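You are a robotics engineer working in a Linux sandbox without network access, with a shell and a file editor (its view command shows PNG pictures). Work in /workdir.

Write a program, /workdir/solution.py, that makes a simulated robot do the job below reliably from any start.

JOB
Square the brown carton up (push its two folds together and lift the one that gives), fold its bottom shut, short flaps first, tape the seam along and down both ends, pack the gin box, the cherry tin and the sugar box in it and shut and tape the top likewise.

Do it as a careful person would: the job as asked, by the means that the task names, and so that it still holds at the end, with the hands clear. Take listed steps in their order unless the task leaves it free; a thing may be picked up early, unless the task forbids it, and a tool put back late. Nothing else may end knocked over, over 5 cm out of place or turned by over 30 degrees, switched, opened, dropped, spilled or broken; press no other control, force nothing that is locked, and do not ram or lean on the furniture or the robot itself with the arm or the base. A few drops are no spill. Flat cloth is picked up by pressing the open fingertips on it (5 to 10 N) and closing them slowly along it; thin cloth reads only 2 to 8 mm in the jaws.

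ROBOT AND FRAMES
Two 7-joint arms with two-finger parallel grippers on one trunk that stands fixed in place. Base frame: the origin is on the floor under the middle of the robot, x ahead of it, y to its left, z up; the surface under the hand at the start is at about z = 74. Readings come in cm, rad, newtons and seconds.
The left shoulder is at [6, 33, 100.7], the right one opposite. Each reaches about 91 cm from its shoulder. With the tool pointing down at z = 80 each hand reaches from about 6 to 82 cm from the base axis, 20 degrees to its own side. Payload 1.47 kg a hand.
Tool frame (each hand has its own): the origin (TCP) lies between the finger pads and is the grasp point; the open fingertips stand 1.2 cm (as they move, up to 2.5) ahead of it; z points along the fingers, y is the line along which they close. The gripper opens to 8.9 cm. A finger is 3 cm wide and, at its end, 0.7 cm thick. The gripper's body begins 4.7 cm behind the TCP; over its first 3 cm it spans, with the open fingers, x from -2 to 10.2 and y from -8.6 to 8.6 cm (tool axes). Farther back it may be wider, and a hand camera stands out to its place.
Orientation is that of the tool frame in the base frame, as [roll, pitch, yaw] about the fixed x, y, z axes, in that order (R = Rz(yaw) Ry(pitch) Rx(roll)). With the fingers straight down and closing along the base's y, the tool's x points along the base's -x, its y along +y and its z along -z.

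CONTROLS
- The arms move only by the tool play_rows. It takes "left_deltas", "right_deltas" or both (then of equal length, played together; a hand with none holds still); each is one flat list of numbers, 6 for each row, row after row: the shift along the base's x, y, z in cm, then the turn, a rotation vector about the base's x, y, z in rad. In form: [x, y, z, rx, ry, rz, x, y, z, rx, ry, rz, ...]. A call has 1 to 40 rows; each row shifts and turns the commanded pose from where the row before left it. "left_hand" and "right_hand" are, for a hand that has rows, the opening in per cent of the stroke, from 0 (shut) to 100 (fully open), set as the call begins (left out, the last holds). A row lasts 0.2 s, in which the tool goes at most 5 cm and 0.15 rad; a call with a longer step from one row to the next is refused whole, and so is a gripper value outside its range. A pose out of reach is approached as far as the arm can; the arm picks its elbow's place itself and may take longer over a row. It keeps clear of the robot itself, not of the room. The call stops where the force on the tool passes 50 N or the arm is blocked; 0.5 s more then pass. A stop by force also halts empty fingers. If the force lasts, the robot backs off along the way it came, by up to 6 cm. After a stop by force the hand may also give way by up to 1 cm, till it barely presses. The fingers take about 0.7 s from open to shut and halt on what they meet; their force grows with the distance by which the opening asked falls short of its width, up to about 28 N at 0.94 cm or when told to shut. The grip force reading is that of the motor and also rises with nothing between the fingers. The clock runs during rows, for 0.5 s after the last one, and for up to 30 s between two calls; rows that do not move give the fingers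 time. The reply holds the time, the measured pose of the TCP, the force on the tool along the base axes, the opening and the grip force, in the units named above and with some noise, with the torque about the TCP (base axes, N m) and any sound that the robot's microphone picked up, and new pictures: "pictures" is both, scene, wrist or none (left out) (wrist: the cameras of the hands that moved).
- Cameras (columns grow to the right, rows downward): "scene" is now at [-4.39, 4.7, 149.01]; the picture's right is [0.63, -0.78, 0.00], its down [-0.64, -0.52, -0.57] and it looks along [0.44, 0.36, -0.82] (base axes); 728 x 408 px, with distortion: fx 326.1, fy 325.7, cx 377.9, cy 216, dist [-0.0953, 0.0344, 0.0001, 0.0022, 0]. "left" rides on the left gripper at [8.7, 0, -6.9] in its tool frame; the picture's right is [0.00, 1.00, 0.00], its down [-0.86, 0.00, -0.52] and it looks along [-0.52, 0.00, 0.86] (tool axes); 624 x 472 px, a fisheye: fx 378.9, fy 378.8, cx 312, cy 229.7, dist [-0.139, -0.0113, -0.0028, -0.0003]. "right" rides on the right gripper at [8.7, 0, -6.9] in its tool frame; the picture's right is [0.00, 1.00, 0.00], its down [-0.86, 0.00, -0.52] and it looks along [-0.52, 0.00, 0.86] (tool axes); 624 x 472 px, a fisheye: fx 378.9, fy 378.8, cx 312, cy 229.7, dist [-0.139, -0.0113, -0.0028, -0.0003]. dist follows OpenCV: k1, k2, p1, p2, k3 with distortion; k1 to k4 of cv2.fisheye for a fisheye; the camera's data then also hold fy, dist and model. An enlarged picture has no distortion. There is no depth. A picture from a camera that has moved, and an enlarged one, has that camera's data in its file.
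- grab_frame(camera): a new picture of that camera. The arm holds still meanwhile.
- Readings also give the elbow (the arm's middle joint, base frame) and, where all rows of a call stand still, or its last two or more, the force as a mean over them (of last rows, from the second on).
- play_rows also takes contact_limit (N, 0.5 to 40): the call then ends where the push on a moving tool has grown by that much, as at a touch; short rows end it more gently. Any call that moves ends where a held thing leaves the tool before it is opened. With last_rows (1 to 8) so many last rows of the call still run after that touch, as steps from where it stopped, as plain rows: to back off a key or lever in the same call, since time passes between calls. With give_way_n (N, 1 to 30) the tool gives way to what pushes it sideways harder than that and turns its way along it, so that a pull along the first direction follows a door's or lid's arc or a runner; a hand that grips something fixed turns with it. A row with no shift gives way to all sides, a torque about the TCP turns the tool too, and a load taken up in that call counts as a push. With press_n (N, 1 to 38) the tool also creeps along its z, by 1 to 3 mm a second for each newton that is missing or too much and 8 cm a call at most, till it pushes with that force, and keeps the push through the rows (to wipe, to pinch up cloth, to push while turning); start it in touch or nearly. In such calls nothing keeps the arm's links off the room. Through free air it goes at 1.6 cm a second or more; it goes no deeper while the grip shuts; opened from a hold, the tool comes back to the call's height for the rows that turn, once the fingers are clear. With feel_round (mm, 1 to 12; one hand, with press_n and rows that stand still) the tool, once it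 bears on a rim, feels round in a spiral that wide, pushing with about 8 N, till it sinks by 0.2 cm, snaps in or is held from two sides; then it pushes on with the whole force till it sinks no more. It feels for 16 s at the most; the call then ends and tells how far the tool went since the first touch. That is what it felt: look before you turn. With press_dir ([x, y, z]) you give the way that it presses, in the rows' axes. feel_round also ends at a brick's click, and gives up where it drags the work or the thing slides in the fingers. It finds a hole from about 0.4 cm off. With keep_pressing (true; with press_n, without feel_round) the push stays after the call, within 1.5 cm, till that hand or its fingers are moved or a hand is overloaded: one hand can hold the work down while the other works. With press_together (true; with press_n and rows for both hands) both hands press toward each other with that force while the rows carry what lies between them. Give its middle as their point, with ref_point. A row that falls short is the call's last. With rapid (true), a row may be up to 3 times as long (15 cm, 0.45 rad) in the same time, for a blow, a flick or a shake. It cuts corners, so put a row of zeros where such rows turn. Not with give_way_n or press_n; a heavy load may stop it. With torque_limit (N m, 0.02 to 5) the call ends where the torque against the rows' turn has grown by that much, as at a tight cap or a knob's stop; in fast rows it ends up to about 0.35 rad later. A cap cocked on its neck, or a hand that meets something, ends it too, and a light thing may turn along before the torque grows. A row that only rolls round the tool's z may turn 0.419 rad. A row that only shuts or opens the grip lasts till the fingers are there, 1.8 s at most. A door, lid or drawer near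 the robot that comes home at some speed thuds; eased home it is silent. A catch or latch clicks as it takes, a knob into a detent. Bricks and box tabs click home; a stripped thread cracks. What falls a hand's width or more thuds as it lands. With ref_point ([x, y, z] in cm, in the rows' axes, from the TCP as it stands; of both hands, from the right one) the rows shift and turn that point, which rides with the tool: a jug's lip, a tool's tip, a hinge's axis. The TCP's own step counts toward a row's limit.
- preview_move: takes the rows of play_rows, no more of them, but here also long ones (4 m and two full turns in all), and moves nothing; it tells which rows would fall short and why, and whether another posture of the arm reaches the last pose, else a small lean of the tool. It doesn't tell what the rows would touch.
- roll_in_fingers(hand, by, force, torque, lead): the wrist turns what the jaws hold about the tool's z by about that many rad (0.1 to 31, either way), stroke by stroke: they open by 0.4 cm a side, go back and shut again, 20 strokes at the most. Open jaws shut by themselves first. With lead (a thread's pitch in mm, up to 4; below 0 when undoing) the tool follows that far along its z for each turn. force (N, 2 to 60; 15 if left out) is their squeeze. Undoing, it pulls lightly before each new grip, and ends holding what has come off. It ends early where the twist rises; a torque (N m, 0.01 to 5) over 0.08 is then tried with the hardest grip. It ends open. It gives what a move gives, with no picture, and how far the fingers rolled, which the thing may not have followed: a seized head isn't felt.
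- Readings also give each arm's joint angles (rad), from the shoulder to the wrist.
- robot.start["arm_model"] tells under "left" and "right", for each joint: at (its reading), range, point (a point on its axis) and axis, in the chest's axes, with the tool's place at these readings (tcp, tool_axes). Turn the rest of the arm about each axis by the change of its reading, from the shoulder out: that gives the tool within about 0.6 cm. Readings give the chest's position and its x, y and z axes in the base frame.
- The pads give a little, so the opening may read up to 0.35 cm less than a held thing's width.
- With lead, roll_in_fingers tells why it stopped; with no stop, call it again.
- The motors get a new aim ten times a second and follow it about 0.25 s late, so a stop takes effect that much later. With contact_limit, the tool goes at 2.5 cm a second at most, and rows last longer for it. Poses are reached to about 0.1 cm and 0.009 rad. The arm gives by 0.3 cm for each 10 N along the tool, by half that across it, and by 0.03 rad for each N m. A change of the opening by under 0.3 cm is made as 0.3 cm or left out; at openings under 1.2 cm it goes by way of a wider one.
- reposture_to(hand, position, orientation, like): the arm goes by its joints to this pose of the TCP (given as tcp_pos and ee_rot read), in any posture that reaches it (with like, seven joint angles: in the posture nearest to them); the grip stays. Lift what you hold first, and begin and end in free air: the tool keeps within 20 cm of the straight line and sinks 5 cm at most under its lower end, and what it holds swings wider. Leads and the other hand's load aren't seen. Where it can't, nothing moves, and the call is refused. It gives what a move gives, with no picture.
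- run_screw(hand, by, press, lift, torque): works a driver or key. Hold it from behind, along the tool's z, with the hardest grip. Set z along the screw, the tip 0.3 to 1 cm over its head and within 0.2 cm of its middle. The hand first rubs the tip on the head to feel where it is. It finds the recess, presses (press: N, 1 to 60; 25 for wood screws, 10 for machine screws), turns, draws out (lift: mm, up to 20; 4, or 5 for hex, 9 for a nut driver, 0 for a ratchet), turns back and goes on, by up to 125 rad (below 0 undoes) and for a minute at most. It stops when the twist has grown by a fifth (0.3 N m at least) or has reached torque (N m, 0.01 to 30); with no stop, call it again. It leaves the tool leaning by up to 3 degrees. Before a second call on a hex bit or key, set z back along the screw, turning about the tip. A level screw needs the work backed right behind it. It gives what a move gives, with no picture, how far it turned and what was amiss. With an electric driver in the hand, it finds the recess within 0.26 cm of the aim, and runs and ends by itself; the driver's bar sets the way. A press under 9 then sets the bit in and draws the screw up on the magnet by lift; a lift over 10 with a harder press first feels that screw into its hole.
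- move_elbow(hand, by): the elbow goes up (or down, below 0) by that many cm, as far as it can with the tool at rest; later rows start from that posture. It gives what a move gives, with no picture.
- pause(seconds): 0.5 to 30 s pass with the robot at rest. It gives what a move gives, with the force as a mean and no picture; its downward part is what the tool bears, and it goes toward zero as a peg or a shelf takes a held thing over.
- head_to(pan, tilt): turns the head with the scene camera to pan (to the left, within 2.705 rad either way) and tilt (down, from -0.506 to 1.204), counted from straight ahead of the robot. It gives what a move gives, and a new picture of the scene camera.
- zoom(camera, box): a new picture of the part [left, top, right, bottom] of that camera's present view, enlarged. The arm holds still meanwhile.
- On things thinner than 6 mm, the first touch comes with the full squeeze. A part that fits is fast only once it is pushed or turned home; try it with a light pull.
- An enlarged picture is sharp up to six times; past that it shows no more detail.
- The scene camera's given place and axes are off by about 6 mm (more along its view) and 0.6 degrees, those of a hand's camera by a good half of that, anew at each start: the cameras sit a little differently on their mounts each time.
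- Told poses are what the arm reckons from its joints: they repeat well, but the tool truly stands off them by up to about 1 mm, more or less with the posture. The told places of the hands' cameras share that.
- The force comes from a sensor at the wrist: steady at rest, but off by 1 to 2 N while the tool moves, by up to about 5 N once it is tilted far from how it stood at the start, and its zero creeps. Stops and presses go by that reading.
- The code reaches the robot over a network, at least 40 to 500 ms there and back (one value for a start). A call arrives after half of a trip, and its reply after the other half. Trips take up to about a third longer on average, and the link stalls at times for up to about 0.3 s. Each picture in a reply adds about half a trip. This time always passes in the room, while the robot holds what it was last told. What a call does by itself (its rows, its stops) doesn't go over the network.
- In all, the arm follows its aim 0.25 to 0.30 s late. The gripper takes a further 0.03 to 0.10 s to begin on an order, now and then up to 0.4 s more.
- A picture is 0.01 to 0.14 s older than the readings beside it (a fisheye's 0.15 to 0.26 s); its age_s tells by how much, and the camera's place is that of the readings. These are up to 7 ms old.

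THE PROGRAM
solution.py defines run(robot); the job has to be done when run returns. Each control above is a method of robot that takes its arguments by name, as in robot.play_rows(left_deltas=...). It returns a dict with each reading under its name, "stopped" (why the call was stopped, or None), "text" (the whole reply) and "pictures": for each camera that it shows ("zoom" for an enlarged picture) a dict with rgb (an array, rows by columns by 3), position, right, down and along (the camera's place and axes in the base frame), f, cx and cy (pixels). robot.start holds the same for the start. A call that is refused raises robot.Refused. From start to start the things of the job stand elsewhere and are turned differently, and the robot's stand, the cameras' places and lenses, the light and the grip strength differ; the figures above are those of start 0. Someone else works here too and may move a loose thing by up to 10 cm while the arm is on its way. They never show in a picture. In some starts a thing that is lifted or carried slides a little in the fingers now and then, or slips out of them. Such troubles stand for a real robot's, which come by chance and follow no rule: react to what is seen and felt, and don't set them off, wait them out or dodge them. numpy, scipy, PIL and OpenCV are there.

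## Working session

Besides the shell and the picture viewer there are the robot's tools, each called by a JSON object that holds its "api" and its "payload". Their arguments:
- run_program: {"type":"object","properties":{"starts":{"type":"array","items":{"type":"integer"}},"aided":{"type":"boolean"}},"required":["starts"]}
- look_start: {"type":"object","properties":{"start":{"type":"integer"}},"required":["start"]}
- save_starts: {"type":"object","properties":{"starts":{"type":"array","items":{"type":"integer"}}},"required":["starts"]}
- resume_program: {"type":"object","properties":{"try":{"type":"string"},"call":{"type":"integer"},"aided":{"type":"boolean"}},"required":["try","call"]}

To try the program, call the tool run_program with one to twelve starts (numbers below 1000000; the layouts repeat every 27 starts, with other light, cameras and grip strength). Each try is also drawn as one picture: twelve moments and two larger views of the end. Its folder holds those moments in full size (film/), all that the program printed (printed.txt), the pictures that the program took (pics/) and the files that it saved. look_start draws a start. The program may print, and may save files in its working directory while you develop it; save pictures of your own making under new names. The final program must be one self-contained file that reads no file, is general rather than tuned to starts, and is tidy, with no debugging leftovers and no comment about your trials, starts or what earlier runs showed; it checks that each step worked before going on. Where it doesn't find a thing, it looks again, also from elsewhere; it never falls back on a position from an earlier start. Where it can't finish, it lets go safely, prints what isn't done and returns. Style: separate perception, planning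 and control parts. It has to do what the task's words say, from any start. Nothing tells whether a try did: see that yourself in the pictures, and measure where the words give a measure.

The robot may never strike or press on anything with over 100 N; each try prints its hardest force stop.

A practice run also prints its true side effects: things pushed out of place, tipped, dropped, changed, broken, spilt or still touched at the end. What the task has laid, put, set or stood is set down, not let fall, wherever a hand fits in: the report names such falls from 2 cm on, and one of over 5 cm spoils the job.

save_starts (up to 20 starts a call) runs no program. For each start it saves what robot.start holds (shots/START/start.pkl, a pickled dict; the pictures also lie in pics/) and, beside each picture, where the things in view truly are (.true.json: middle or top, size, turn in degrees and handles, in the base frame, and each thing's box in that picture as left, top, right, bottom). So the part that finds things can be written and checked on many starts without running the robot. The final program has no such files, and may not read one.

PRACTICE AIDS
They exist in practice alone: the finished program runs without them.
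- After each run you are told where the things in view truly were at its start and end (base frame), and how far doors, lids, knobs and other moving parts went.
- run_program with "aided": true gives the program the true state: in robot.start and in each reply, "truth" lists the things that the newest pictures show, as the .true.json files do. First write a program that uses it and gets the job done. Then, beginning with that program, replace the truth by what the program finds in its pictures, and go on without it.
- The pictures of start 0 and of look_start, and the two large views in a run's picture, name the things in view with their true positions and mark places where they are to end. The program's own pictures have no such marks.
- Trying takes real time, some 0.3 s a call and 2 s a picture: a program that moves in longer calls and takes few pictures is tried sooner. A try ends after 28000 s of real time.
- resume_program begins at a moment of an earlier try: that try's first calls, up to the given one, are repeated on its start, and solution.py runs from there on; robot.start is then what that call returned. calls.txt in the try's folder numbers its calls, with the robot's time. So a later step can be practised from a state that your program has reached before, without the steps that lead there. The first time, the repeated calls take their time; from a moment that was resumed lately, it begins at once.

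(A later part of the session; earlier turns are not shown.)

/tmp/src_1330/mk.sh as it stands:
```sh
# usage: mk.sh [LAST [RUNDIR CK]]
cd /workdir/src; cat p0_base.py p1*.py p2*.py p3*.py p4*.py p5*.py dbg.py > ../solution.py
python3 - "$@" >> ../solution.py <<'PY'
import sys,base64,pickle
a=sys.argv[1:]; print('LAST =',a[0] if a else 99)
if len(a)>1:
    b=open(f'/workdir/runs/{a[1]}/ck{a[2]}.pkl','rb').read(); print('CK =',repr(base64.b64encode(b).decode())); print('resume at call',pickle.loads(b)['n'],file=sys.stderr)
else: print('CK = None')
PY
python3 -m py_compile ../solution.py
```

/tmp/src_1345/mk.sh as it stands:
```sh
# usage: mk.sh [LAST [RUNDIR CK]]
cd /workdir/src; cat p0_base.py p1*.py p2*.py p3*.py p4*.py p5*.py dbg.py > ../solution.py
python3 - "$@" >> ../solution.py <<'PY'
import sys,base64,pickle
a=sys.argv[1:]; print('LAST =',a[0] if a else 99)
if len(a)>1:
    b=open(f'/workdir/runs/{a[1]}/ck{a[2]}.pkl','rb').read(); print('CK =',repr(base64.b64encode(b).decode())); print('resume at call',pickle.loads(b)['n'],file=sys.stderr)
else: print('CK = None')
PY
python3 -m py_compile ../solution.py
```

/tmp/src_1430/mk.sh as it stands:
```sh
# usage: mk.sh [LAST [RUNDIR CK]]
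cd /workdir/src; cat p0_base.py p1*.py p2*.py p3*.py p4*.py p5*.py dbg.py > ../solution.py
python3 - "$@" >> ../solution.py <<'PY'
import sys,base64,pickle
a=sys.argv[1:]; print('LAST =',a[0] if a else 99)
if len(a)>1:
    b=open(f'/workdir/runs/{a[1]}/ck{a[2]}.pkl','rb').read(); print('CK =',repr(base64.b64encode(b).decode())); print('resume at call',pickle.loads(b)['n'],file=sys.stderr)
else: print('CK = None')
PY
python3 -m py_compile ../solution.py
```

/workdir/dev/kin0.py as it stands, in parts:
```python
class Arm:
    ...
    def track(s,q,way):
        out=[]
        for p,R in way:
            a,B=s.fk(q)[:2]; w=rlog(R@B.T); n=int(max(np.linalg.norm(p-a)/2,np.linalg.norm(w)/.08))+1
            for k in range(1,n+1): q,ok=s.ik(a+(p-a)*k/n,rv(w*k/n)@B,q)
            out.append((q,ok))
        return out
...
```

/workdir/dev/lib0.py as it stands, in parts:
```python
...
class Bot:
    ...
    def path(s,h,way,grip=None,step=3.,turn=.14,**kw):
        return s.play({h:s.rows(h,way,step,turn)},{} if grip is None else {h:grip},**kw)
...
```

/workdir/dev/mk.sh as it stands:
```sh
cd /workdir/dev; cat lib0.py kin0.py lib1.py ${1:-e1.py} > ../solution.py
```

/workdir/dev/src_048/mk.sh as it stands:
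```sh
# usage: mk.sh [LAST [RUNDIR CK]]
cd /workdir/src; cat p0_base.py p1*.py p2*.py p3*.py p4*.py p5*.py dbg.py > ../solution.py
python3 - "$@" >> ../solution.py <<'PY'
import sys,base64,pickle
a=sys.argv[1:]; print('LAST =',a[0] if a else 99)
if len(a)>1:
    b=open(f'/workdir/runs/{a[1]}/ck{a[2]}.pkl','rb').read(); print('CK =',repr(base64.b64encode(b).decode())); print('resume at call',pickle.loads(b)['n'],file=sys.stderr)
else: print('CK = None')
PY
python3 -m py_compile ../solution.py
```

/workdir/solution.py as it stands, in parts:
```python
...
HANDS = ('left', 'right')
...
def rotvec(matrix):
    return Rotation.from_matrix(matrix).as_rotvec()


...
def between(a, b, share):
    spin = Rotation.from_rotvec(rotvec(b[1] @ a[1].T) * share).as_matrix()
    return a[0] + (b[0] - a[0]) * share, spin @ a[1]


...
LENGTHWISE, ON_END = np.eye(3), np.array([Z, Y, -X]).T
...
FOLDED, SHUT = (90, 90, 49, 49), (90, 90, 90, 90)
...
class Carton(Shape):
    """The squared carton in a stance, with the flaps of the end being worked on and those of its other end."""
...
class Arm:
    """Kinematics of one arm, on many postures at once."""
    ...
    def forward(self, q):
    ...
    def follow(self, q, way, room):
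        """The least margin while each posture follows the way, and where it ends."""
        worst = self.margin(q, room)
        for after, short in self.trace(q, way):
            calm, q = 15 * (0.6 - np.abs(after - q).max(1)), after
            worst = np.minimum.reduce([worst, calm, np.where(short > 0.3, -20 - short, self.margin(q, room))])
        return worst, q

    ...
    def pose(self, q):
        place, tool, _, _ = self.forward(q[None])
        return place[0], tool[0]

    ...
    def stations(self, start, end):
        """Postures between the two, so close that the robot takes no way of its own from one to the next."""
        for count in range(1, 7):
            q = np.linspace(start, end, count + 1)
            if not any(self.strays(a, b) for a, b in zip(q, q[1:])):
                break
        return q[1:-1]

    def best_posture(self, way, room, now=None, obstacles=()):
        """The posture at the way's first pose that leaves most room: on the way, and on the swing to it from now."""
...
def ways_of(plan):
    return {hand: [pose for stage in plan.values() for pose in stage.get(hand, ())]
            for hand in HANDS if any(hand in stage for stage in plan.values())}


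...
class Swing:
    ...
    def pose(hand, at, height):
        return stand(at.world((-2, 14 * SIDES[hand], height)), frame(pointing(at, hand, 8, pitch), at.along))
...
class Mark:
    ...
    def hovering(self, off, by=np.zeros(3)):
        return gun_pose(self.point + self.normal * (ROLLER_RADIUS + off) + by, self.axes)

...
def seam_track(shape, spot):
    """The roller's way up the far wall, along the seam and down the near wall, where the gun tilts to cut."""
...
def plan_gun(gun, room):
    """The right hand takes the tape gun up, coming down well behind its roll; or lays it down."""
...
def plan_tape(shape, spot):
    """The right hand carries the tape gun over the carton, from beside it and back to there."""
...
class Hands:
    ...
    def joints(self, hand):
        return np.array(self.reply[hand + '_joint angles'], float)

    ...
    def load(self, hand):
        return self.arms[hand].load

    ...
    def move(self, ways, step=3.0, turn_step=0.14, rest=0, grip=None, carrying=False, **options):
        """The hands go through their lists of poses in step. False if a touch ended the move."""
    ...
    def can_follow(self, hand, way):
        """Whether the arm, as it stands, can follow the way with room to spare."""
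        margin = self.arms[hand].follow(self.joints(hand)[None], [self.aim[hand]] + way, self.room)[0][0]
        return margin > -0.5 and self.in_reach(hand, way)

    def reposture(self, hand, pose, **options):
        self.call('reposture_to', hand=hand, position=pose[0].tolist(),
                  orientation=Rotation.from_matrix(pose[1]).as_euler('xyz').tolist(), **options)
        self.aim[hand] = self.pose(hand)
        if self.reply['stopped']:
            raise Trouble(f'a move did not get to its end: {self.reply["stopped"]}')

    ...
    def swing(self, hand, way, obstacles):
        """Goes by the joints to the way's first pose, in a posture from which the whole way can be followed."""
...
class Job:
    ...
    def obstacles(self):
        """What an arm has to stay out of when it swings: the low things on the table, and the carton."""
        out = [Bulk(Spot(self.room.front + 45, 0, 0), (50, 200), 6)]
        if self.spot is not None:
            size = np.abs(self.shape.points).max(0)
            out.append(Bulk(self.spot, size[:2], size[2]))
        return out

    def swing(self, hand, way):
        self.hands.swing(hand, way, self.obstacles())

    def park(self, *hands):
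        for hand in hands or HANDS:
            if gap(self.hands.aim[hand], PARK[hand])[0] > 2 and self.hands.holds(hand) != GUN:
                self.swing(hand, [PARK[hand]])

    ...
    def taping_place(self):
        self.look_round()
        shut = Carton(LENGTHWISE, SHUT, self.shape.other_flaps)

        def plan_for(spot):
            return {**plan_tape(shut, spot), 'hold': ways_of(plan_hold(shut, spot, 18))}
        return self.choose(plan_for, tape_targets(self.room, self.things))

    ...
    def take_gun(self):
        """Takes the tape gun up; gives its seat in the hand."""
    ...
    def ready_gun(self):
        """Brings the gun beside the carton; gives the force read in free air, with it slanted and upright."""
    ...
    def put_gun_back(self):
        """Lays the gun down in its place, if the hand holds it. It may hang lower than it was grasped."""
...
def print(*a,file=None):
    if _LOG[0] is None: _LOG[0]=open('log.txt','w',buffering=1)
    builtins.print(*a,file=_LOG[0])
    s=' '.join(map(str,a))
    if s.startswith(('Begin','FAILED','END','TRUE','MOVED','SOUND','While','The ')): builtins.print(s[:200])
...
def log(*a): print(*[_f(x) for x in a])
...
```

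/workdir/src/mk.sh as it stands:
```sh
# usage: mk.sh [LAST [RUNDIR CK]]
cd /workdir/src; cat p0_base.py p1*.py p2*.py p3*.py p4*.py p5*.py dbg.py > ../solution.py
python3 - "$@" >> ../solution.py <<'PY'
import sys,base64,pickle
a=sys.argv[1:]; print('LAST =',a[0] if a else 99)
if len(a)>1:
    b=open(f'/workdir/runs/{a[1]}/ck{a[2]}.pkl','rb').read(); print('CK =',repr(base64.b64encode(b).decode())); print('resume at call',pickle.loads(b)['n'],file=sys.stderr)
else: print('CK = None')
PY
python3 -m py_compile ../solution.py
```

```bash
cd /workdir; sed -n 52,122p dev/mock.py; grep -h "posture was refused" runs/07*/log.txt runs/069*/log.txt | sort | uniq | awk 'NR<=30' | cut -c1-160
```

```text
        for i in range(len(next(iter(rows.values())))):
            d=0.2
            for h,r in rows.items():
                assert np.linalg.norm(r[i,:3])<=5 and np.linalg.norm(r[i,3:])<=.15
                s.cmd[h]=s.cmd[h][0]+r[i,:3],Rotation.from_rotvec(r[i,3:]).as_matrix()@s.cmd[h][1]
                q,short=s.arms[h].solve(s.cmd[h],s.q[h][None],4); s.low('jump',1.5-np.abs(q[0]-s.q[h]).max()*2); s.q[h]=q[0]; s.low('short'+h[0],1.3-short[0]); s.note(h)
                if 'contact_limit' in k: d=max(d,np.linalg.norm(r[i,:3])/2.5)
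            s.t+=d
        s.t+=.8; s.snap=s.job.hands.held.get('right')==GUN and 32<np.degrees(np.arcsin((s.cmd['right'][1]@GRASP_AXES.T)[2,1]))<40 and s.cmd['right'][0][2]<TABLE+s.job.shape.top+12
        return s.reply()
    def reposture_to(s,hand,position,orientation,like):
        s.cmd[hand]=np.array(position),Rotation.from_euler('xyz',orientation).as_matrix(); q0=s.q[hand]; q1=np.array(like)
        P=s.arms[hand].forward(q0+(q1-q0)*np.linspace(0,1,30)[:,None])[0]; d=P[-1]-P[0]; t=np.clip((P-P[0])@d/max(d@d,1e-6),0,1); dev=np.linalg.norm(P-P[0]-t[:,None]*d,axis=1).max(); sink=min(P[0,2],P[-1,2])-P[:,2].min()
        s.nrep=getattr(s,'nrep',0)+1
        if '-g' in sys.argv and s.job.hands.held[hand]==GUN: print('   gun swing',s.step,'dev %.0f'%dev)
        if dev>17 or sink>4: print('   stray',s.step,hand,'dev %.0f sink %.1f'%(dev,sink),q0.round(1),q1.round(1),'far',P[np.linalg.norm(P-P[0]-t[:,None]*d,axis=1).argmax()].round(0),P[0].round(0),P[-1].round(0))
        for f in np.linspace(0,1,12): s.q[hand]=q0+(q1-q0)*f; s.note(hand)
        s.t+=3.5; return s.reply()
    def preview_move(s,right_deltas):
        way=[s.cmd['right']]
        for r in np.reshape(right_deltas,(-1,6)): way.append((way[-1][0]+r[:3],Rotation.from_rotvec(r[3:]).as_matrix()@way[-1][1]))
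        m=s.job.hands.arms['right'].follow(s.q['right'][None],way,s.job.room)[0][0]
        if m<-3: print('   gun swings')
        return dict(text='every row is in reach' if m>=-3 else '')
    def pause(s,seconds): s.t+=seconds; return s.reply()
def rescues(job,r):
    yield job.survey
    job.shape=Carton(LENGTHWISE,FOLDED,OPEN); job.spot=job.taping_place(); home=job.gun_home; rng=np.random.default_rng(int(home.x*10))
    for stance,yaw in ((UPTURNED,0),(UPTURNED,rng.uniform(-60,60)),(RIGHT_SIDE_UP,rng.uniform(120,240)),(RIGHT_SIDE_UP,rng.choice([-80,80])),(UPTURNED,rng.uniform(90,270))):
        def rescue():
            job.park(); g=job.things[GUN]=Spot(*(home.world((12,0,0))+(*rng.uniform(-6,6,2),0)-heading(yaw)*12)[:2],wrap(yaw)); r.busy=(GUN,)
            n=r.nrep
            try: job.hoist_gun(stance); n=r.nrep; job.lay_gun_out()
            except Trouble as e: print('      T',e); job.hands.note('right',None)
            print('    ',stance is UPTURNED,S._f(g),'->',S._f(job.things[GUN]),'SWUNG'*(r.nrep>n))
        yield rescue
def trial(n):
    st=pickle.load(open(f'/workdir/shots/{n}/start.pkl','rb')); r=Mock(st); job=r.job=Job(r); h=job.hands
    T=L[n][1]; f=T['flat carton']
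    def survey():
        job.park(); h.room=Room(RM[n][0],RM[n][1],Spot(*RM[n][2])); job.things={k:Spot(**v) for k,v in T.items() if k!='flat carton'}; job.spot=Spot(f['x'],f['y'],f['yaw']+90); job.gun_home=job.things[GUN]
        for hand,names in (('left',GOODS),('right',[GUN])):
            for side in (90,-90): job.swing(hand,[look_pose([middle_of(k,job.things[k]) for k in names],job.room,side,job.obstacles())])
            job.park(hand)
    job.survey=survey
    for hd in HANDS:
        def st_(a,b,o=h.arms[hd].stations,hd=hd):
            q=o(a,b)
            if len(q): print('   split',r.step,hd[0],len(q)+1,a.round(1),b.round(1))
            return q
        h.arms[hd].stations=st_
    def confirm(a,t): job.shape,job.spot=a,t
    job.confirm=confirm; job.find_carton=job.look_round=lambda:None; job.stand_back=job.park; job.check_tape=lambda:job.park()
    job.gun_seat=lambda:np.zeros(3)
    def sight(hand,name):
        r.busy=(name,); p,R=r.fk(hand); C=np.array([[0,1,0],[-.86,0,-.52],[-.52,0,.86]]); pic=dict(st['pictures'][hand]); pic.update(position=p+R@(8.7,0,-6.9),right=R@C[0],down=R@C[1],along=R@C[2])
        px=View(pic,np.zeros(6),(38,46)).project(job.things[name].world(SHAPES[name].points)); ins=((px>0)&(px<(624,400))).all(1).mean()
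        if ins<.8: print('   view',name,'%.2f'%ins)
        return True
    job.sight=sight; S.share_seen=lambda *a:1; job.eyes.wrist=lambda h:None
    h.forces=lambda:dict.fromkeys(HANDS,np.zeros(3)); h.force=lambda k:np.array([0,20*SIDES[k],20.])
    def press(hands,way,force,reach,zero=None): h.move({k:[shifted(h.aim[k],way*.5)] for k in hands}); return dict.fromkeys(hands,.5)
    h.press=press; Roller.climb=Roller.run; Roller.adjust=lambda s,m:(s.run([m]),True)[1]
    def grip(hand,w):
        h.move({hand:[h.aim[hand]]},grip={hand:w},rest=4); fr=inspect.stack()[1]
        r.w[hand]=h.reply[hand+'_gripper_width']=w=w if w else {'turn':.36,'take':2.2 if hand=='right' else GOODS[fr.frame.f_locals['name']][1] if 'name' in fr.frame.f_locals else 0}.get(fr.function) or GRIPS[fr.frame.f_locals['name']]; return w
    h.grip=grip; h.heard=lambda s: s=='rip' or np.degrees(np.arcsin((h.aim['right'][1]@GRASP_AXES.T)[2,1]))<40
    od=job.drag
    def drag(name,t): print('   drag',name,S._f(job.things[name]),S._f(t)); od(name,t)
    job.drag=drag
    t0=time.time(); print('start',n,'front %.0f left %.0f back %.0f'%(RM[n][0],RM[n][1],Room(0,0,Spot(*RM[n][2])).back))
The posture was refused left [-1.57 -0.54  1.61  1.81  0.19  1.46 -1.26] [ 0.78  0.22 -0.16  1.62  0.02  1.69 -0.03]
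The posture was refused left [-1.97 -0.57  1.72  1.68  0.58  1.4  -0.7 ] [ 0.54  0.19 -0.02  1.7   0.    1.26 -0.32]
The posture was refused right [ 0.04 -0.94 -0.01  2.18 -0.01  1.9  -0.24] [ 0.25 -0.45 -0.37  3.02 -0.59 -0.23  0.22]
The posture was refused right [ 0.04 -0.94 -0.01  2.18 -0.01  1.9  -0.24] [-1.05 -0.44  1.3   2.95 -0.39 -0.51  0.76]
The posture was refused right [ 0.63 -0.76 -0.4   2.98 -0.93  0.47  0.96] [-1.05 -0.44  1.3   2.95 -0.39 -0.51  0.76]
The posture was refused right [ 0.69 -0.45 -0.26  2.37  1.07  0.37  0.76] [ 0.11 -0.15  0.07  2.46  0.93  0.08 -0.98]
The posture was refused right [ 1.15 -0.44 -0.64  1.99  2.   -0.2  -1.23] [ 0.38 -0.26 -0.26  2.55 -1.03  0.11  1.03]
The posture was refused right [ 1.3  -1.18 -0.36  2.13 -0.4   2.13  0.68] [ 0.07  0.15  0.18  2.32 -1.81  0.31  2.1 ]
The posture was refused right [ 1.47 -0.53 -0.92  2.25  2.09 -0.65 -2.25] [ 0.38  0.46 -0.87  1.66  1.23  1.76  0.07]
The posture was refused right [ 1.72 -0.7  -0.93  2.    2.65 -0.5  -1.1 ] [ 1.05 -0.48 -0.6   2.28  0.81 -0.2  -0.04]
The posture was refused right [ 1.94 -0.89 -0.98  2.34  1.73 -0.47 -0.23] [ 0.54 -0.31  0.04  2.52 -1.06  0.58  1.57]
The posture was refused right [ 2.16 -0.94 -1.14  2.1   2.13 -0.47 -0.82] [ 0.81 -0.35  0.03  2.52 -0.98  0.88  1.77]
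The posture was refused right [ 2.16 -0.95 -1.14  2.1   2.13 -0.48 -0.83] [ 0.81 -0.35  0.03  2.52 -0.98  0.88  1.77]
The posture was refused right [ 2.17 -0.96 -1.13  2.1   2.11 -0.49 -0.81] [ 0.81 -0.35  0.03  2.52 -0.98  0.88  1.77]
The posture was refused right [ 2.17 -0.97 -1.14  2.09  2.13 -0.49 -0.85] [ 0.81 -0.35  0.03  2.52 -0.98  0.88  1.77]
The posture was refused right [ 2.18 -0.96 -1.13  2.09  2.1  -0.5  -0.81] [ 0.81 -0.35  0.03  2.52 -0.98  0.88  1.77]
The posture was refused right [ 2.18 -0.98 -1.15  2.09  2.13 -0.49 -0.86] [ 0.81 -0.35  0.03  2.52 -0.98  0.88  1.77]
The posture was refused right [ 2.18 -0.99 -1.15  2.09  2.13 -0.49 -0.87] [ 0.81 -0.35  0.03  2.52 -0.98  0.88  1.77]
The posture was refused right [ 2.19 -0.96 -1.16  2.07  2.15 -0.5  -0.87] [ 0.81 -0.34  0.02  2.51 -0.98  0.88  1.77]
The posture was refused right [ 2.2  -1.04 -1.1   2.12  1.98 -0.56 -0.72] [ 0.81 -0.35  0.03  2.52 -0.98  0.88  1.77]
The posture was refused right [ 2.33 -1.24 -1.05  2.13  1.76 -0.76 -0.62] [ 0.99 -0.35 -0.15  2.51 -1.04  0.92  1.8 ]
The posture was refused right [ 2.33 -1.25 -1.05  2.13  1.75 -0.76 -0.61] [ 0.99 -0.35 -0.15  2.51 -1.04  0.92  1.8 ]
The posture was refused right [ 2.56 -0.75 -1.84  2.42  1.18 -1.17 -0.92] [-0.04 -0.94  0.02  2.18  0.01  1.9  -0.29]
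The posture was refused right [-0.03 -0.94  0.01  2.18  0.01  1.9  -0.28] [-0.21  0.11  0.26  2.26 -1.63  0.11  1.7 ]
The posture was refused right [-0.5  -0.97  0.19  2.17  0.16  1.93 -0.6 ] [ 0.88  0.12 -0.05  1.86  0.01  1.16  2.43]
The posture was refused right [-0.68  0.13  1.04  1.98  2.53 -0.38 -2.5 ] [ 1.09 -0.58 -0.54  2.58  1.22  0.14  0.49]
The posture was refused right [-1.33 -0.78  0.64  1.7  -2.31 -1.59  2.56] [-0.96 -0.06  1.02  1.43 -1.49  0.1   1.54]
```

```bash
cd /workdir; cat > dev/exp_post.py <<'EOF'
def EXP(job):
    job.park(); h=job.hands; arm=h.arms['right']; job.shape=Carton(LENGTHWISE,SHUT,SHUT); job.spot=job.taping_place(); log('spot',job.spot)
    J=lambda t:log(t,h.joints('right'))
    def taping():
        job.ready_gun(); plan=plan_tape(job.shape,job.spot); track=seam_track(job.shape,job.spot)
        h.move(plan['above'],step=2); h.move(plan['enter'],step=2)
        for k,ms in track.items():
            h.move(dict(right=[m.hovering(0,Z*1.5) for m in ms]),step=0.8,turn_step=0.06); J(k)
        for p in plan['leave']['right']: h.move(dict(right=[p]),step=2); J('leave')
        return plan
    def attempt(tag,q):
        try: h.reposture('right',arm.pose(q),like=q.tolist()); print('OK',tag); return True
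        except Refusal as e: print('REF',tag,q,str(e)[:300]); return False
    job.take_gun(); J('high'); plan=taping(); way=ways_of(plan_gun(job.gun_home,job.room))['right']
    log('can follow from leave',h.can_follow('right',way),arm.follow(h.joints('right')[None],[h.aim['right']]+way,job.room)[0])
    print('== swing from leave'); job.swing('right',way); J('high')
    h.move(dict(right=way[1:3]),step=2.5); J('near'); h.move(dict(right=way[:1]),step=2.5); J('high')
    plan=taping(); h.move(plan['slanted'],step=2.5,turn_step=0.1); J('slanted')
    q0=h.joints('right'); m,ms,q1=arm.best_posture(way,job.room,q0,job.obstacles()); log('best',m,ms,q1,'stations',len(arm.stations(q0,q1)))
    if not attempt('direct',q1):
        flip=q1*(1,1,1,1,1,-1,1)-np.pi*np.sign(q1)*(0,0,0,0,1,0,1); log('flip',flip,arm.follow(flip[None],way,job.room)[0])
        for s in (.8,.6,.5,.3,.15):
            if attempt('share %.2f'%s,q0+(q1-q0)*s):
                attempt('rest',q1); break
    J('end'); job.put_gun_back()
EOF
sh src/mk.sh 0; cat dev/exp_post.py >> solution.py
```

```text
(no output)
```

{"api": "run_program", "payload": {"starts": [18,0], "aided": true}}

```text
start 18: the program ran to its end; ended at 109 s after 58 calls; force stops 0; side effects: kit taper is still touched; picture: runs/080_start18/film.png
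truly, at the start (base frame, cm): brown carton middle [37.8, 24.4, 74.2], turned -92.0 degrees; gin box middle [58.6, 54.4, 75.7], turned 1.0 degrees; brown carton inside top [33.4, 24.6, 82.3], turned -92.0 degrees; cherry tin middle [39.1, 51.5, 76.0], turned -19.0 degrees; sugar box middle [28.7, 46.4, 75.7], turned 6.0 degrees; brown carton left bottom flap middle [29.3, 28.8, 74.8], turned to 0.0 degrees (shut 90.0, open 0.0); brown carton left wall middle [38.0, 28.4, 74.8], turned to 2.0 degrees (shut 90.0, open 0.0); brown carton left top flap middle [46.7, 28.0, 74.8], turned to 0.0 degrees (shut 90.0, open 0.0); brown carton front bottom flap middle [28.7, 24.8, 74.2], turned to 0.0 degrees (shut 90.0, open 0.0); brown carton back wall middle [37.2, 8.4, 75.1], turned to 178.0 degrees (shut 90.0, open 0.0); brown carton back top flap middle [46.3, 8.0, 75.1], turned to 0.0 degrees (shut 90.0, open 0.0); brown carton back bottom flap middle [28.0, 8.8, 75.1], turned to 0.0 degrees (shut 90.0, open 0.0); brown carton front top flap middle [46.9, 24.0, 74.2], turned to 0.0 degrees (shut 90.0, open 0.0); red tape gun middle [47.4, -10.4, 76.9], turned -19.0 degrees; leaflet middle [75.3, 16.8, 87.3], turned -89.0 degrees
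truly, at the end (base frame, cm): gin box middle [58.6, 54.4, 75.7], turned 1.0 degrees; brown carton inside top [33.4, 24.6, 82.3], turned -92.0 degrees; cherry tin middle [39.1, 51.5, 76.0], turned -19.0 degrees; sugar box middle [28.7, 46.4, 75.7], turned 6.0 degrees; red tape gun middle [41.8, -2.6, 106.2], turned 15.0 degrees; brown carton right wall middle [37.0, 4.4, 74.5], turned to 2.0 degrees (shut 90.0, open 0.0); brown carton back wall middle [37.2, 8.4, 75.1], turned to 178.0 degrees (shut 90.0, open 0.0); brown carton right top flap middle [45.7, 4.1, 74.5], turned to -0.0 degrees (shut 90.0, open 0.0); brown carton right bottom flap middle [28.3, 4.8, 74.5], turned to -0.0 degrees (shut 90.0, open 0.0); brown carton back top flap middle [46.3, 8.0, 75.1], turned to 0.0 degrees (shut 90.0, open 0.0); brown carton back bottom flap middle [28.0, 8.8, 75.1], turned to 0.0 degrees (shut 90.0, open 0.0); brown carton left bottom flap middle [29.3, 28.8, 74.8], turned to 0.0 degrees (shut 90.0, open 0.0); brown carton front bottom flap middle [28.7, 24.8, 74.2], turned to 0.0 degrees (shut 90.0, open 0.0); brown carton left wall middle [38.0, 28.4, 74.8], turned to 2.0 degrees (shut 90.0, open 0.0)
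truly, parts that move: brown carton left bottom flap turns from 90 (shut) to 0 (open) degrees: 0 at the start, 0 to 0 on the way, 0 at the end; brown carton left wall turns from 90 (shut) to 0 (open) degrees: 2 at the start, 2 to 2 on the way, 2 at the end; brown carton left top flap turns from 90 (shut) to 0 (open) degrees: 0 at the start, 0 to 0 on the way, 0 at the end; brown carton front bottom flap turns from 90 (shut) to 0 (open) degrees: 0 at the start, 0 to 0 on the way, 0 at the end; brown carton back wall turns from 90 (shut) to 0 (open) degrees: 178 at the start, 178 to 178 on the way, 178 at the end; brown carton back top flap turns from 90 (shut) to 0 (open) degrees: 0 at the start, 0 to 0 on the way, 0 at the end; brown carton back bottom flap turns from 90 (shut) to 0 (open) degrees: 0 at the start, 0 to 0 on the way, 0 at the end; brown carton front top flap turns from 90 (shut) to 0 (open) degrees: 0 at the start, 0 to 0 on the way, 0 at the end
The gun has to swing [ 0.24 -0.41  0.54  2.53 -0.74  0.72  1.61]
The posture was refused right [ 2.23 -1.18 -0.83  2.26  1.99 -0.88 -0.41] [ 0.21 -0.16 -0.01  1.66 -0.    1.64 -0.07]
The robot chooses
FAILED exp
END after 0 survey call 58 real 198

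start 0: the program ran to its end; ended at 178 s after 93 calls; force stops 0; side effects: none; picture: runs/080_start0/film.png
truly, at the start (base frame, cm): brown carton middle [39.5, 23.5, 74.2], turned -70.0 degrees; gin box middle [53.4, 53.3, 75.7], turned -89.0 degrees; brown carton inside top [35.4, 21.9, 82.3], turned -70.0 degrees; cherry tin middle [39.7, 45.9, 76.0], turned -32.0 degrees; sugar box middle [62.4, 52.1, 75.7], turned -66.0 degrees; brown carton back wall middle [45.1, 8.5, 75.1], turned to 178.0 degrees (shut 90.0, open 0.0); brown carton back top flap middle [53.7, 11.7, 75.1], turned to 0.0 degrees (shut 90.0, open 0.0); brown carton back bottom flap middle [36.5, 5.3, 75.1], turned to 0.0 degrees (shut 90.0, open 0.0); brown carton left bottom flap middle [29.9, 24.2, 74.8], turned to 0.0 degrees (shut 90.0, open 0.0); brown carton left wall middle [38.1, 27.2, 74.8], turned to 2.0 degrees (shut 90.0, open 0.0); brown carton front top flap middle [48.1, 26.6, 74.2], turned to 0.0 degrees (shut 90.0, open 0.0); brown carton front bottom flap middle [31.0, 20.3, 74.2], turned to 0.0 degrees (shut 90.0, open 0.0); red tape gun middle [53.2, -12.4, 76.9], turned -11.0 degrees; brown carton left top flap middle [46.3, 30.3, 74.8], turned to 0.0 degrees (shut 90.0, open 0.0)
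truly, at the end (base frame, cm): brown carton middle [39.5, 23.5, 74.2], turned -70.0 degrees; gin box middle [53.4, 53.3, 75.7], turned -89.0 degrees; brown carton inside top [35.4, 21.9, 82.3], turned -70.0 degrees; cherry tin middle [39.7, 45.9, 76.0], turned -32.0 degrees; sugar box middle [62.4, 52.1, 75.7], turned -66.0 degrees; red tape gun middle [54.7, -13.2, 76.9], turned -11.0 degrees; brown carton right bottom flap middle [38.3, 1.7, 74.5], turned to -0.0 degrees (shut 90.0, open 0.0); brown carton right wall middle [46.5, 4.7, 74.5], turned to 2.0 degrees (shut 90.0, open 0.0); brown carton back bottom flap middle [36.5, 5.3, 75.1], turned to 0.0 degrees (shut 90.0, open 0.0); brown carton back wall middle [45.1, 8.5, 75.1], turned to 178.0 degrees (shut 90.0, open 0.0); brown carton right top flap middle [54.7, 7.8, 74.5], turned to -0.0 degrees (shut 90.0, open 0.0); bar caddy middle [57.4, -36.5, 76.9], turned -90.0 degrees; brown carton back top flap middle [53.7, 11.7, 75.1], turned to 0.0 degrees (shut 90.0, open 0.0); brown carton front bottom flap middle [31.0, 20.3, 74.2], turned to 0.0 degrees (shut 90.0, open 0.0); brown carton front top flap middle [48.1, 26.6, 74.2], turned to 0.0 degrees (shut 90.0, open 0.0); brown carton left bottom flap middle [29.9, 24.2, 74.8], turned to 0.0 degrees (shut 90.0, open 0.0)
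truly, parts that move: brown carton back wall turns from 90 (shut) to 0 (open) degrees: 178 at the start, 178 to 178 on the way, 178 at the end; brown carton back top flap turns from 90 (shut) to 0 (open) degrees: 0 at the start, 0 to 0 on the way, 0 at the end; brown carton back bottom flap turns from 90 (shut) to 0 (open) degrees: 0 at the start, 0 to 0 on the way, 0 at the end; brown carton left bottom flap turns from 90 (shut) to 0 (open) degrees: 0 at the start, 0 to 0 on the way, 0 at the end; brown carton left wall turns from 90 (shut) to 0 (open) degrees: 2 at the start, 2 to 2 on the way, 2 at the end; brown carton front top flap turns from 90 (shut) to 0 (open) degrees: 0 at the start, 0 to 0 on the way, 0 at the end; brown carton front bottom flap turns from 90 (shut) to 0 (open) degrees: 0 at the start, 0 to 0 on the way, 0 at the end; brown carton left top flap turns from 90 (shut) to 0 (open) degrees: 0 at the start, 0 to 0 on the way, 0 at the end
The gun has to swing [ 0.1  -0.36  0.43  2.55 -0.88  0.46  1.45]
The gun has to swing [ 1.29 -0.52 -0.6   2.5   1.4   0.03  0.37]
END after 0 survey call 93 real 319
```

```bash
cd /workdir; for s in 18 0; do echo == $s; sed -n '/^spot/,$p' runs/080_start$s/log.txt | grep -v '^choose\|^  slip\|^sight\|^gripped' | sed 's/| l \[[^|]*|//' | cut -c1-400; done
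```

```text
== 18
spot (46.0 14.0 14.0)
  repo 25 right [ 0.04 -0.94 -0.01  2.18 -0.01  1.9  -0.24] -> [ 0.08 -0.1   0.71  2.58 -1.26  0.67  2.18] off 0.03 max 2.42 dt 9.1 clear 4.2 []
high [ 0.24 -0.41  0.54  2.53 -0.74  0.72  1.61]
The gun has to swing [ 0.24 -0.41  0.54  2.53 -0.74  0.72  1.61]
  repo 40 right [ 0.24 -0.41  0.54  2.53 -0.74  0.72  1.61] -> [ 1.3  -0.4  -0.64  2.41  1.32  0.3   0.35] off 0.05 max 2.07 dt 3.4 clear 5.0 []
weights [-0.2  0.4 -4.2] [ 0.   0.6 -4. ] [ 0.83  0.49 -0.74  1.3   1.12  1.51  1.33]
far_wall [ 0.9   0.79 -0.65  1.02  1.25  1.33  1.48]
far_edge [ 0.99  0.67 -0.68  1.18  1.22  1.26  1.42]
start [ 1.24  0.4  -0.76  1.58  1.14  1.08  1.34]
seam [ 2.18 -0.55 -0.64  2.82  0.95 -0.67  1.17]
near_edge [ 2.27 -0.5  -0.69  2.9   0.86 -0.77  1.32]
near_wall [ 2.38 -0.37 -0.93  2.96  0.56 -0.85  1.59]
cut [ 1.6  -0.41 -0.39  2.63  1.09  0.02  1.2 ]
leave [ 2.36 -0.58 -0.86  2.86  0.92 -0.65  1.28]
leave [ 2.21 -0.64 -0.55  2.45  1.85 -0.61  0.38]
leave [ 2.23 -1.18 -0.83  2.26  1.99 -0.88 -0.41]
can follow from leave False [-24.92]
== swing from leave
swing right 0.96 [ 0.21 -0.16 -0.01  1.66 -0.    1.64 -0.07] 2
The posture was refused right [ 2.23 -1.18 -0.83  2.26  1.99 -0.88 -0.41] [ 0.21 -0.16 -0.01  1.66 -0.    1.64 -0.07]
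preview right hand would fall short: row 1 (row 1: joint 5, 6 at its end (1 is at the shoulder); short by 6.6 cm and 0.436 rad; another posture of the arm reaches the last pose)
The robot chooses
Traceback (most recent call last):
  File "solution.py", line 2427, in g
    s.n+=1; before=s.job.hands.reply; s.last=r=f(**kw)
                                               ~^^^^^^
Refused: it found no way there; nothing moved

During handling of the above exception, another exception occurred:

Traceback (most recent call last):
  File "solution.py", line 1496, in take_posture
    self.reposture(hand, arm.pose(station), like=station.tolist())
    ~~~~~~~~~~~~~~^^^^^^^^^^^^^^^^^^^^^^^^^^^^^^^^^^^^^^^^^^^^^^^^
  File "solution.py", line 1484, in reposture
    self.call('reposture_to', hand=hand, position=pose[0].tolist(),
    ~~~~~~~~~^^^^^^^^^^^^^^^^^^^^^^^^^^^^^^^^^^^^^^^^^^^^^^^^^^^^^^
  File "solution.py", line 1370, in call
    raise Refusal(f'a move was refused: {refusal}')
<run_path>.Refusal: a move was refused: it found no way there; nothing moved

During handling of the above exception, another exception occurred:

Traceback (most recent call last):
  File "solution.py", line 2427, in g
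    s.n+=1; before=s.job.hands.reply; s.last=r=f(**kw)
                                               ~^^^^^^
Refused: it found no way there; nothing moved

During handling of the above exception, another exception occurred:

Traceback (most recent call last):
  File "solution.py", line 1505, in take_posture
    self.reposture(hand, pose)
    ~~~~~~~~~~~~~~^^^^^^^^^^^^
  File "solution.py", line 1484, in reposture
    self.call('reposture_to', hand=hand, position=pose[0].tolist(),
    ~~~~~~~~~^^^^^^^^^^^^^^^^^^^^^^^^^^^^^^^^^^^^^^^^^^^^^^^^^^^^^^
  File "solution.py", line 1370, in call
    raise Refusal(f'a move was refused: {refusal}')
<run_path>.Refusal: a move was refused: it found no way there; nothing moved

FAILED exp
END after 0 survey call 58 real 198
== 0
spot (50.0 9.0 1.2)
  repo 25 right [ 0.04 -0.94 -0.02  2.18 -0.01  1.9  -0.23] -> [-0.08 -0.49  0.36  2.35 -0.79  1.18  0.96] off 0.01 max 1.19 dt 7.3 clear 25.9 []
  repo 26 right [-0.08 -0.49  0.36  2.35 -0.79  1.18  0.96] -> [-0.07 -0.03  0.6   2.53 -1.57  0.47  2.14] off 0.12 max 1.19 dt 2.1 clear 4.7 []
high [ 0.04 -0.38  0.52  2.55 -0.81  0.46  1.42]
weights [-0.5  0.6 -4.8] [-1.   1.1 -4.9] [ 1.01  0.35 -0.98  1.54  1.09  1.38  1.35]
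far_wall [ 0.96  0.7  -0.82  1.25  1.29  1.25  1.48]
far_edge [ 1.05  0.6  -0.84  1.36  1.26  1.18  1.44]
start [ 1.34  0.35 -0.94  1.69  1.15  0.98  1.41]
seam [ 1.25 -0.3   0.2   2.78  0.89 -0.55  1.59]
near_edge [ 1.28 -0.24  0.25  2.82  0.9  -0.64  1.68]
near_wall [ 1.28 -0.1   0.21  2.87  0.7  -0.78  1.86]
cut [ 1.47 -0.36 -0.38  2.71  0.37 -0.14  2.  ]
leave [ 1.27 -0.25  0.1   2.86  0.59 -0.5   1.97]
leave [ 0.72 -0.65  0.56  2.69  0.82  0.08  1.83]
leave [ 0.8  -0.78 -0.13  2.74  0.74  0.32  1.31]
can follow from leave True [1.29]
== swing from leave
  repo 60 right [ 0.8  -0.78 -0.13  2.74  0.74  0.32  1.31] -> [ 0.12 -0.35  0.42  2.54 -0.88  0.47  1.45] off 0.01 max 1.62 dt 3.7 clear 5.9 []
high [ 0.12 -0.35  0.42  2.54 -0.88  0.47  1.45]
near [-0.05  0.09  0.62  2.53 -1.76  0.56  2.34]
high [ 0.1  -0.36  0.43  2.55 -0.88  0.46  1.45]
The gun has to swing [ 0.1  -0.36  0.43  2.55 -0.88  0.46  1.45]
  repo 63 right [ 0.1  -0.36  0.43  2.55 -0.88  0.46  1.45] -> [ 1.44 -0.59 -0.72  2.56  1.09 -0.07  0.62] off 0.05 max 1.97 dt 4.2 clear 5.9 []
weights [-0.5  1.  -5. ] [-0.8  0.9 -4.9] [ 0.89  0.29 -0.81  1.57  1.03  1.32  1.37]
far_wall [ 0.9   0.64 -0.68  1.28  1.22  1.18  1.48]
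far_edge [ 1.    0.56 -0.75  1.38  1.21  1.13  1.44]
start [ 1.22  0.3  -0.77  1.72  1.09  0.92  1.41]
seam [ 1.65 -0.29 -0.16  2.77  0.96 -0.63  1.48]
near_edge [ 1.68 -0.23 -0.12  2.82  0.93 -0.72  1.6 ]
near_wall [ 1.67 -0.09 -0.18  2.87  0.7  -0.82  1.84]
cut [ 1.52 -0.36 -0.36  2.69  0.69 -0.15  1.73]
leave [ 1.65 -0.25 -0.23  2.85  0.72 -0.56  1.83]
leave [ 1.56 -0.39 -0.06  2.38  2.02 -0.45  0.48]
leave [ 1.83 -0.91 -0.69  2.37  2.14 -0.64 -0.27]
slanted [ 1.81 -0.76 -0.94  2.33  1.89 -0.33 -0.31]
best 7.14 6.14 [ 0.61 -0.32 -0.03  2.52 -1.08  0.6   1.59] stations 1
REF direct [ 0.61 -0.32 -0.03  2.52 -1.08  0.6   1.59] a move was refused: it found no way there; nothing moved
flip [ 0.61 -0.32 -0.03  2.52  2.06 -0.6  -1.56] [-20.76]
REF share 0.80 [ 0.85 -0.41 -0.21  2.48 -0.49  0.41  1.21] a move was refused: it found no way there; nothing moved
REF share 0.60 [ 1.09 -0.49 -0.4   2.45  0.11  0.23  0.83] a move was refused: it found no way there; nothing moved
REF share 0.50 [ 1.21 -0.54 -0.49  2.43  0.4   0.13  0.64] a move was refused: it found no way there; nothing moved
REF share 0.30 [ 1.45 -0.62 -0.67  2.39  1.   -0.05  0.26] a move was refused: it found no way there; nothing moved
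  repo 85 right [ 1.81 -0.76 -0.94  2.33  1.89 -0.33 -0.31] -> [ 1.64 -0.69 -0.81  2.35  1.5  -0.2  -0.08] off 0.06 max 0.39 dt 2.1 clear 5.6 []
OK share 0.15
REF rest [ 0.61 -0.32 -0.03  2.52 -1.08  0.6   1.59] a move was refused: it found no way there; nothing moved
end [ 1.64 -0.69 -0.81  2.35  1.5  -0.2  -0.08]
The gun has to swing [ 1.29 -0.52 -0.6   2.5   1.4   0.03  0.37]
  repo 88 right [ 1.29 -0.52 -0.6   2.5   1.4   0.03  0.37] -> [ 0.56 -0.31  0.02  2.52 -1.06  0.59  1.58] off 0.05 max 2.46 dt 3.8 clear 5.8 []
laid t 174.3  r [48.12, -13.71, 77.57] F[0.8, -1.1, -1.2] w2.19
END after 0 survey call 93 real 319
```

```bash
cd /workdir; sh src/mk.sh; cat > /tmp/r.py <<'EOF'
import sys,pickle,glob,re; sys.path.insert(0,'/workdir')
from solution import *
from builtins import print
st=pickle.load(open('/workdir/shots/0/start.pkl','rb')); A={h:Arm(st,h) for h in HANDS}
print(A['right'].low,A['right'].high)
def desc(h,a,b):
    arm=A[h]; q=np.linspace(a,b,41); P,R,pts,ax=arm.forward(q)
    d=P[-1]-P[0]; t=np.clip((P-P[0])@d/max(d@d,1e-6),0,1); dev=np.linalg.norm(P-P[0]-t[:,None]*d,axis=1).max(); sink=min(P[0,2],P[-1,2])-P[:,2].min()
    rot=max(np.linalg.norm(rotvec(R[i]@between((P[0],R[0]),(P[-1],R[-1]),i/40)[1].T)) for i in range(41))
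    w=pts[:,4]; e=pts[:,3]
    ds=np.linalg.norm(w-pts[:,1],axis=1).min()
    return 'dev %4.1f sink %4.1f rot %.2f wrist-sh %.0f elbow z %.0f wrist x %.0f'%(dev,sink,rot,ds,e[:,2].min(),w[:,0].min())+' P0 %s P1 %s'%(P[0].round(0),P[-1].round(0))
V=lambda s:np.array(s.split(),float)
a=V('1.81 -0.76 -0.94 2.33 1.89 -0.33 -0.31'); b=V('0.61 -0.32 -0.03 2.52 -1.08 0.6 1.59')
for s in (1,.8,.6,.5,.3,.15): print(s,desc('right',a,a+(b-a)*s))
print('rest',desc('right',V('1.64 -0.69 -0.81 2.35 1.5 -0.2 -0.08'),b))
print('ok  ',desc('right',V('1.29 -0.52 -0.6 2.5 1.4 0.03 0.37'),b))
seen=set()
for f in glob.glob('/workdir/runs/0[678]*/log.txt'):
    for l in open(f):
        m=re.match(r'The posture was refused (\w+) \[(.*)\] \[(.*)\]',l)
        if m and (k:=tuple(V(m[2]).round(0))+tuple(V(m[3]).round(0))) not in seen:
            seen.add(k); print(f[14:26],m[1][0],V(m[2]).round(1),V(m[3]).round(1),desc(m[1],V(m[2]),V(m[3]))[:60])
EOF
python3 /tmp/r.py
```

```text
[-3.05 -2.02 -3.05 -0.05 -3.05 -1.66 -3.05] [3.05 2.06 3.05 3.16 3.05 3.11 3.05]
1 dev 12.9 sink  0.0 rot 0.54 wrist-sh 32 elbow z 124 wrist x 28 P0 [ 48.  -6. 107.] P1 [ 48. -13.  99.]
0.8 dev 12.9 sink  0.0 rot 0.43 wrist-sh 33 elbow z 124 wrist x 28 P0 [ 48.  -6. 107.] P1 [ 45.  -5. 105.]
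0.6 dev  7.8 sink  0.0 rot 0.28 wrist-sh 34 elbow z 124 wrist x 28 P0 [ 48.  -6. 107.] P1 [ 45.  -1. 114.]
0.5 dev  5.5 sink  0.0 rot 0.20 wrist-sh 35 elbow z 124 wrist x 28 P0 [ 48.  -6. 107.] P1 [ 46.  -1. 118.]
0.3 dev  2.1 sink  0.0 rot 0.08 wrist-sh 36 elbow z 124 wrist x 29 P0 [ 48.  -6. 107.] P1 [ 49.  -4. 119.]
0.15 dev  0.6 sink  0.0 rot 0.02 wrist-sh 36 elbow z 124 wrist x 30 P0 [ 48.  -6. 107.] P1 [ 50.  -6. 115.]
rest dev  7.8 sink  0.0 rot 0.38 wrist-sh 32 elbow z 126 wrist x 28 P0 [ 50.  -6. 114.] P1 [ 48. -13.  99.]
ok   dev  5.0 sink  0.0 rot 0.23 wrist-sh 32 elbow z 128 wrist x 28 P0 [ 48.  -6. 107.] P1 [ 48. -13.  99.]
067_start33/ r [ 0.  -0.9 -0.   2.2 -0.   1.9 -0.2] [ 1.7  1.  -0.9  1.1 -0.2  1.8 -0.4] dev 15.0 sink  0.0 rot 0.48 wrist-sh 41 elbow z 115 wrist x 
067_start33/ r [ 0.2 -0.2  0.   1.6  0.   1.6 -0.1] [ 1.6  0.9 -0.8  1.  -0.3  1.8 -0.3] dev  8.5 sink  0.0 rot 0.26 wrist-sh 53 elbow z 115 wrist x 
075_start17/ r [ 0.  -0.9 -0.   2.2 -0.   1.9 -0.2] [-1.  -0.4  1.3  3.  -0.4 -0.5  0.8] dev 12.9 sink  0.0 rot 0.53 wrist-sh 20 elbow z 122 wrist x 
075_start17/ r [ 0.6 -0.8 -0.4  3.  -0.9  0.5  1. ] [-1.  -0.4  1.3  3.  -0.4 -0.5  0.8] dev  4.2 sink  0.0 rot 0.14 wrist-sh 19 elbow z 125 wrist x 
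075_start17/ r [ 1.7 -0.7 -0.9  2.   2.6 -0.5 -1.1] [ 1.  -0.5 -0.6  2.3  0.8 -0.2 -0. ] dev  4.0 sink  0.1 rot 0.20 wrist-sh 39 elbow z 125 wrist x 
075_start17/ r [ 1.2 -0.4 -0.6  2.   2.  -0.2 -1.2] [ 0.4 -0.3 -0.3  2.6 -1.   0.1  1. ] dev  3.1 sink  0.0 rot 0.20 wrist-sh 31 elbow z 129 wrist x 
075_start17/ r [-1.3 -0.8  0.6  1.7 -2.3 -1.6  2.6] [-1.  -0.1  1.   1.4 -1.5  0.1  1.5] dev  6.2 sink  0.0 rot 0.46 wrist-sh 52 elbow z 125 wrist x 
063_start4/l r [ 0.2 -0.   0.   2.6  0.1 -0.2 -0.1] [-1.5 -0.6  1.7  2.3 -2.8  0.7  0.4] dev  6.5 sink  0.0 rot 0.26 wrist-sh 31 elbow z 125 wrist x 
069_start43/ r [ 1.3 -1.2 -0.4  2.1 -0.4  2.1  0.7] [ 0.1  0.2  0.2  2.3 -1.8  0.3  2.1] dev 20.4 sink  0.0 rot 0.85 wrist-sh 37 elbow z 116 wrist x 
067_start32/ l [-1.6 -0.5  1.6  1.8  0.2  1.5 -1.3] [ 0.6  0.2  0.   1.8 -0.4  1.1 -1.7] dev 11.7 sink  0.0 rot 0.25 wrist-sh 50 elbow z 126 wrist x 
071_start25/ r [-0.  -0.9  0.   2.2  0.   1.9 -0.3] [-0.2  0.1  0.3  2.3 -1.6  0.1  1.7] dev 20.2 sink  0.0 rot 0.78 wrist-sh 39 elbow z 122 wrist x 
069_start45/ r [ 2.3 -1.2 -1.   2.1  1.8 -0.8 -0.6] [ 1.  -0.4 -0.2  2.5 -1.   0.9  1.8] dev 29.2 sink  0.0 rot 1.04 wrist-sh 32 elbow z 112 wrist x 
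079_start76/ r [ 0.7 -0.4 -0.3  2.4  1.1  0.4  0.8] [ 0.1 -0.2  0.1  2.5  0.9  0.1 -1. ] dev  1.5 sink  0.0 rot 0.16 wrist-sh 34 elbow z 129 wrist x 
072_start72/ r [ 2.2 -1.  -1.2  2.1  2.2 -0.5 -0.9] [ 0.8 -0.3  0.   2.5 -1.   0.9  1.8] dev 23.0 sink  0.0 rot 0.88 wrist-sh 32 elbow z 119 wrist x 
070_start58/ r [-0.7  0.1  1.   2.   2.5 -0.4 -2.5] [ 1.1 -0.6 -0.5  2.6  1.2  0.1  0.5] dev  7.0 sink  0.0 rot 0.47 wrist-sh 30 elbow z 128 wrist x 
063_start18/ r [ 0.8 -0.3  0.1  2.6 -1.1  0.8  1.9] [ 0.8 -0.1  0.1  2.6 -2.2  1.2 -0.5] dev  3.4 sink  0.0 rot 3.11 wrist-sh 29 elbow z 130 wrist x 
071_start14/ r [ 0.  -0.9 -0.   2.2 -0.   1.9 -0.2] [ 0.2 -0.4 -0.4  3.  -0.6 -0.2  0.2] dev 10.0 sink  0.0 rot 0.23 wrist-sh 18 elbow z 122 wrist x 
071_start14/ r [ 1.5 -0.5 -0.9  2.2  2.1 -0.6 -2.2] [ 0.4  0.5 -0.9  1.7  1.2  1.8  0.1] dev 16.9 sink  0.0 rot 0.81 wrist-sh 39 elbow z 125 wrist x 
069_start49/ r [-0.5 -1.   0.2  2.2  0.2  1.9 -0.6] [ 0.9  0.1 -0.   1.9  0.   1.2  2.4] dev 10.6 sink  0.0 rot 0.06 wrist-sh 41 elbow z 122 wrist x 
079_start81/ r [ 1.9 -0.9 -1.   2.3  1.7 -0.5 -0.2] [ 0.5 -0.3  0.   2.5 -1.1  0.6  1.6] dev 17.4 sink  0.0 rot 0.65 wrist-sh 32 elbow z 121 wrist x 
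067_start31/ r [-0.5  0.1  0.9  2.   2.6 -0.4 -2.6] [ 0.4 -0.4  0.   2.5  1.5  0.5  0.3] dev  5.3 sink  0.0 rot 0.41 wrist-sh 32 elbow z 129 wrist x 
072_start63/ l [-2.  -0.6  1.7  1.7  0.6  1.4 -0.7] [ 0.5  0.2 -0.   1.7  0.   1.3 -0.3] dev 15.9 sink  0.0 rot 0.29 wrist-sh 52 elbow z 125 wrist x 
079_start105 r [ 2.6 -0.8 -1.8  2.4  1.2 -1.2 -0.9] [-0.  -0.9  0.   2.2  0.   1.9 -0.3] dev 27.3 sink  0.0 rot 1.18 wrist-sh 35 elbow z 121 wrist x 
080_start18/ r [ 2.2 -1.2 -0.8  2.3  2.  -0.9 -0.4] [ 0.2 -0.2 -0.   1.7 -0.   1.6 -0.1] dev 35.3 sink  0.0 rot 1.39 wrist-sh 39 elbow z 115 wrist x 
070_start59/ l [-1.6 -0.5  1.6  1.8  0.2  1.5 -1.3] [ 0.8  0.2 -0.2  1.6  0.   1.7 -0. ] dev 11.7 sink  0.0 rot 0.36 wrist-sh 50 elbow z 126 wrist x 
```

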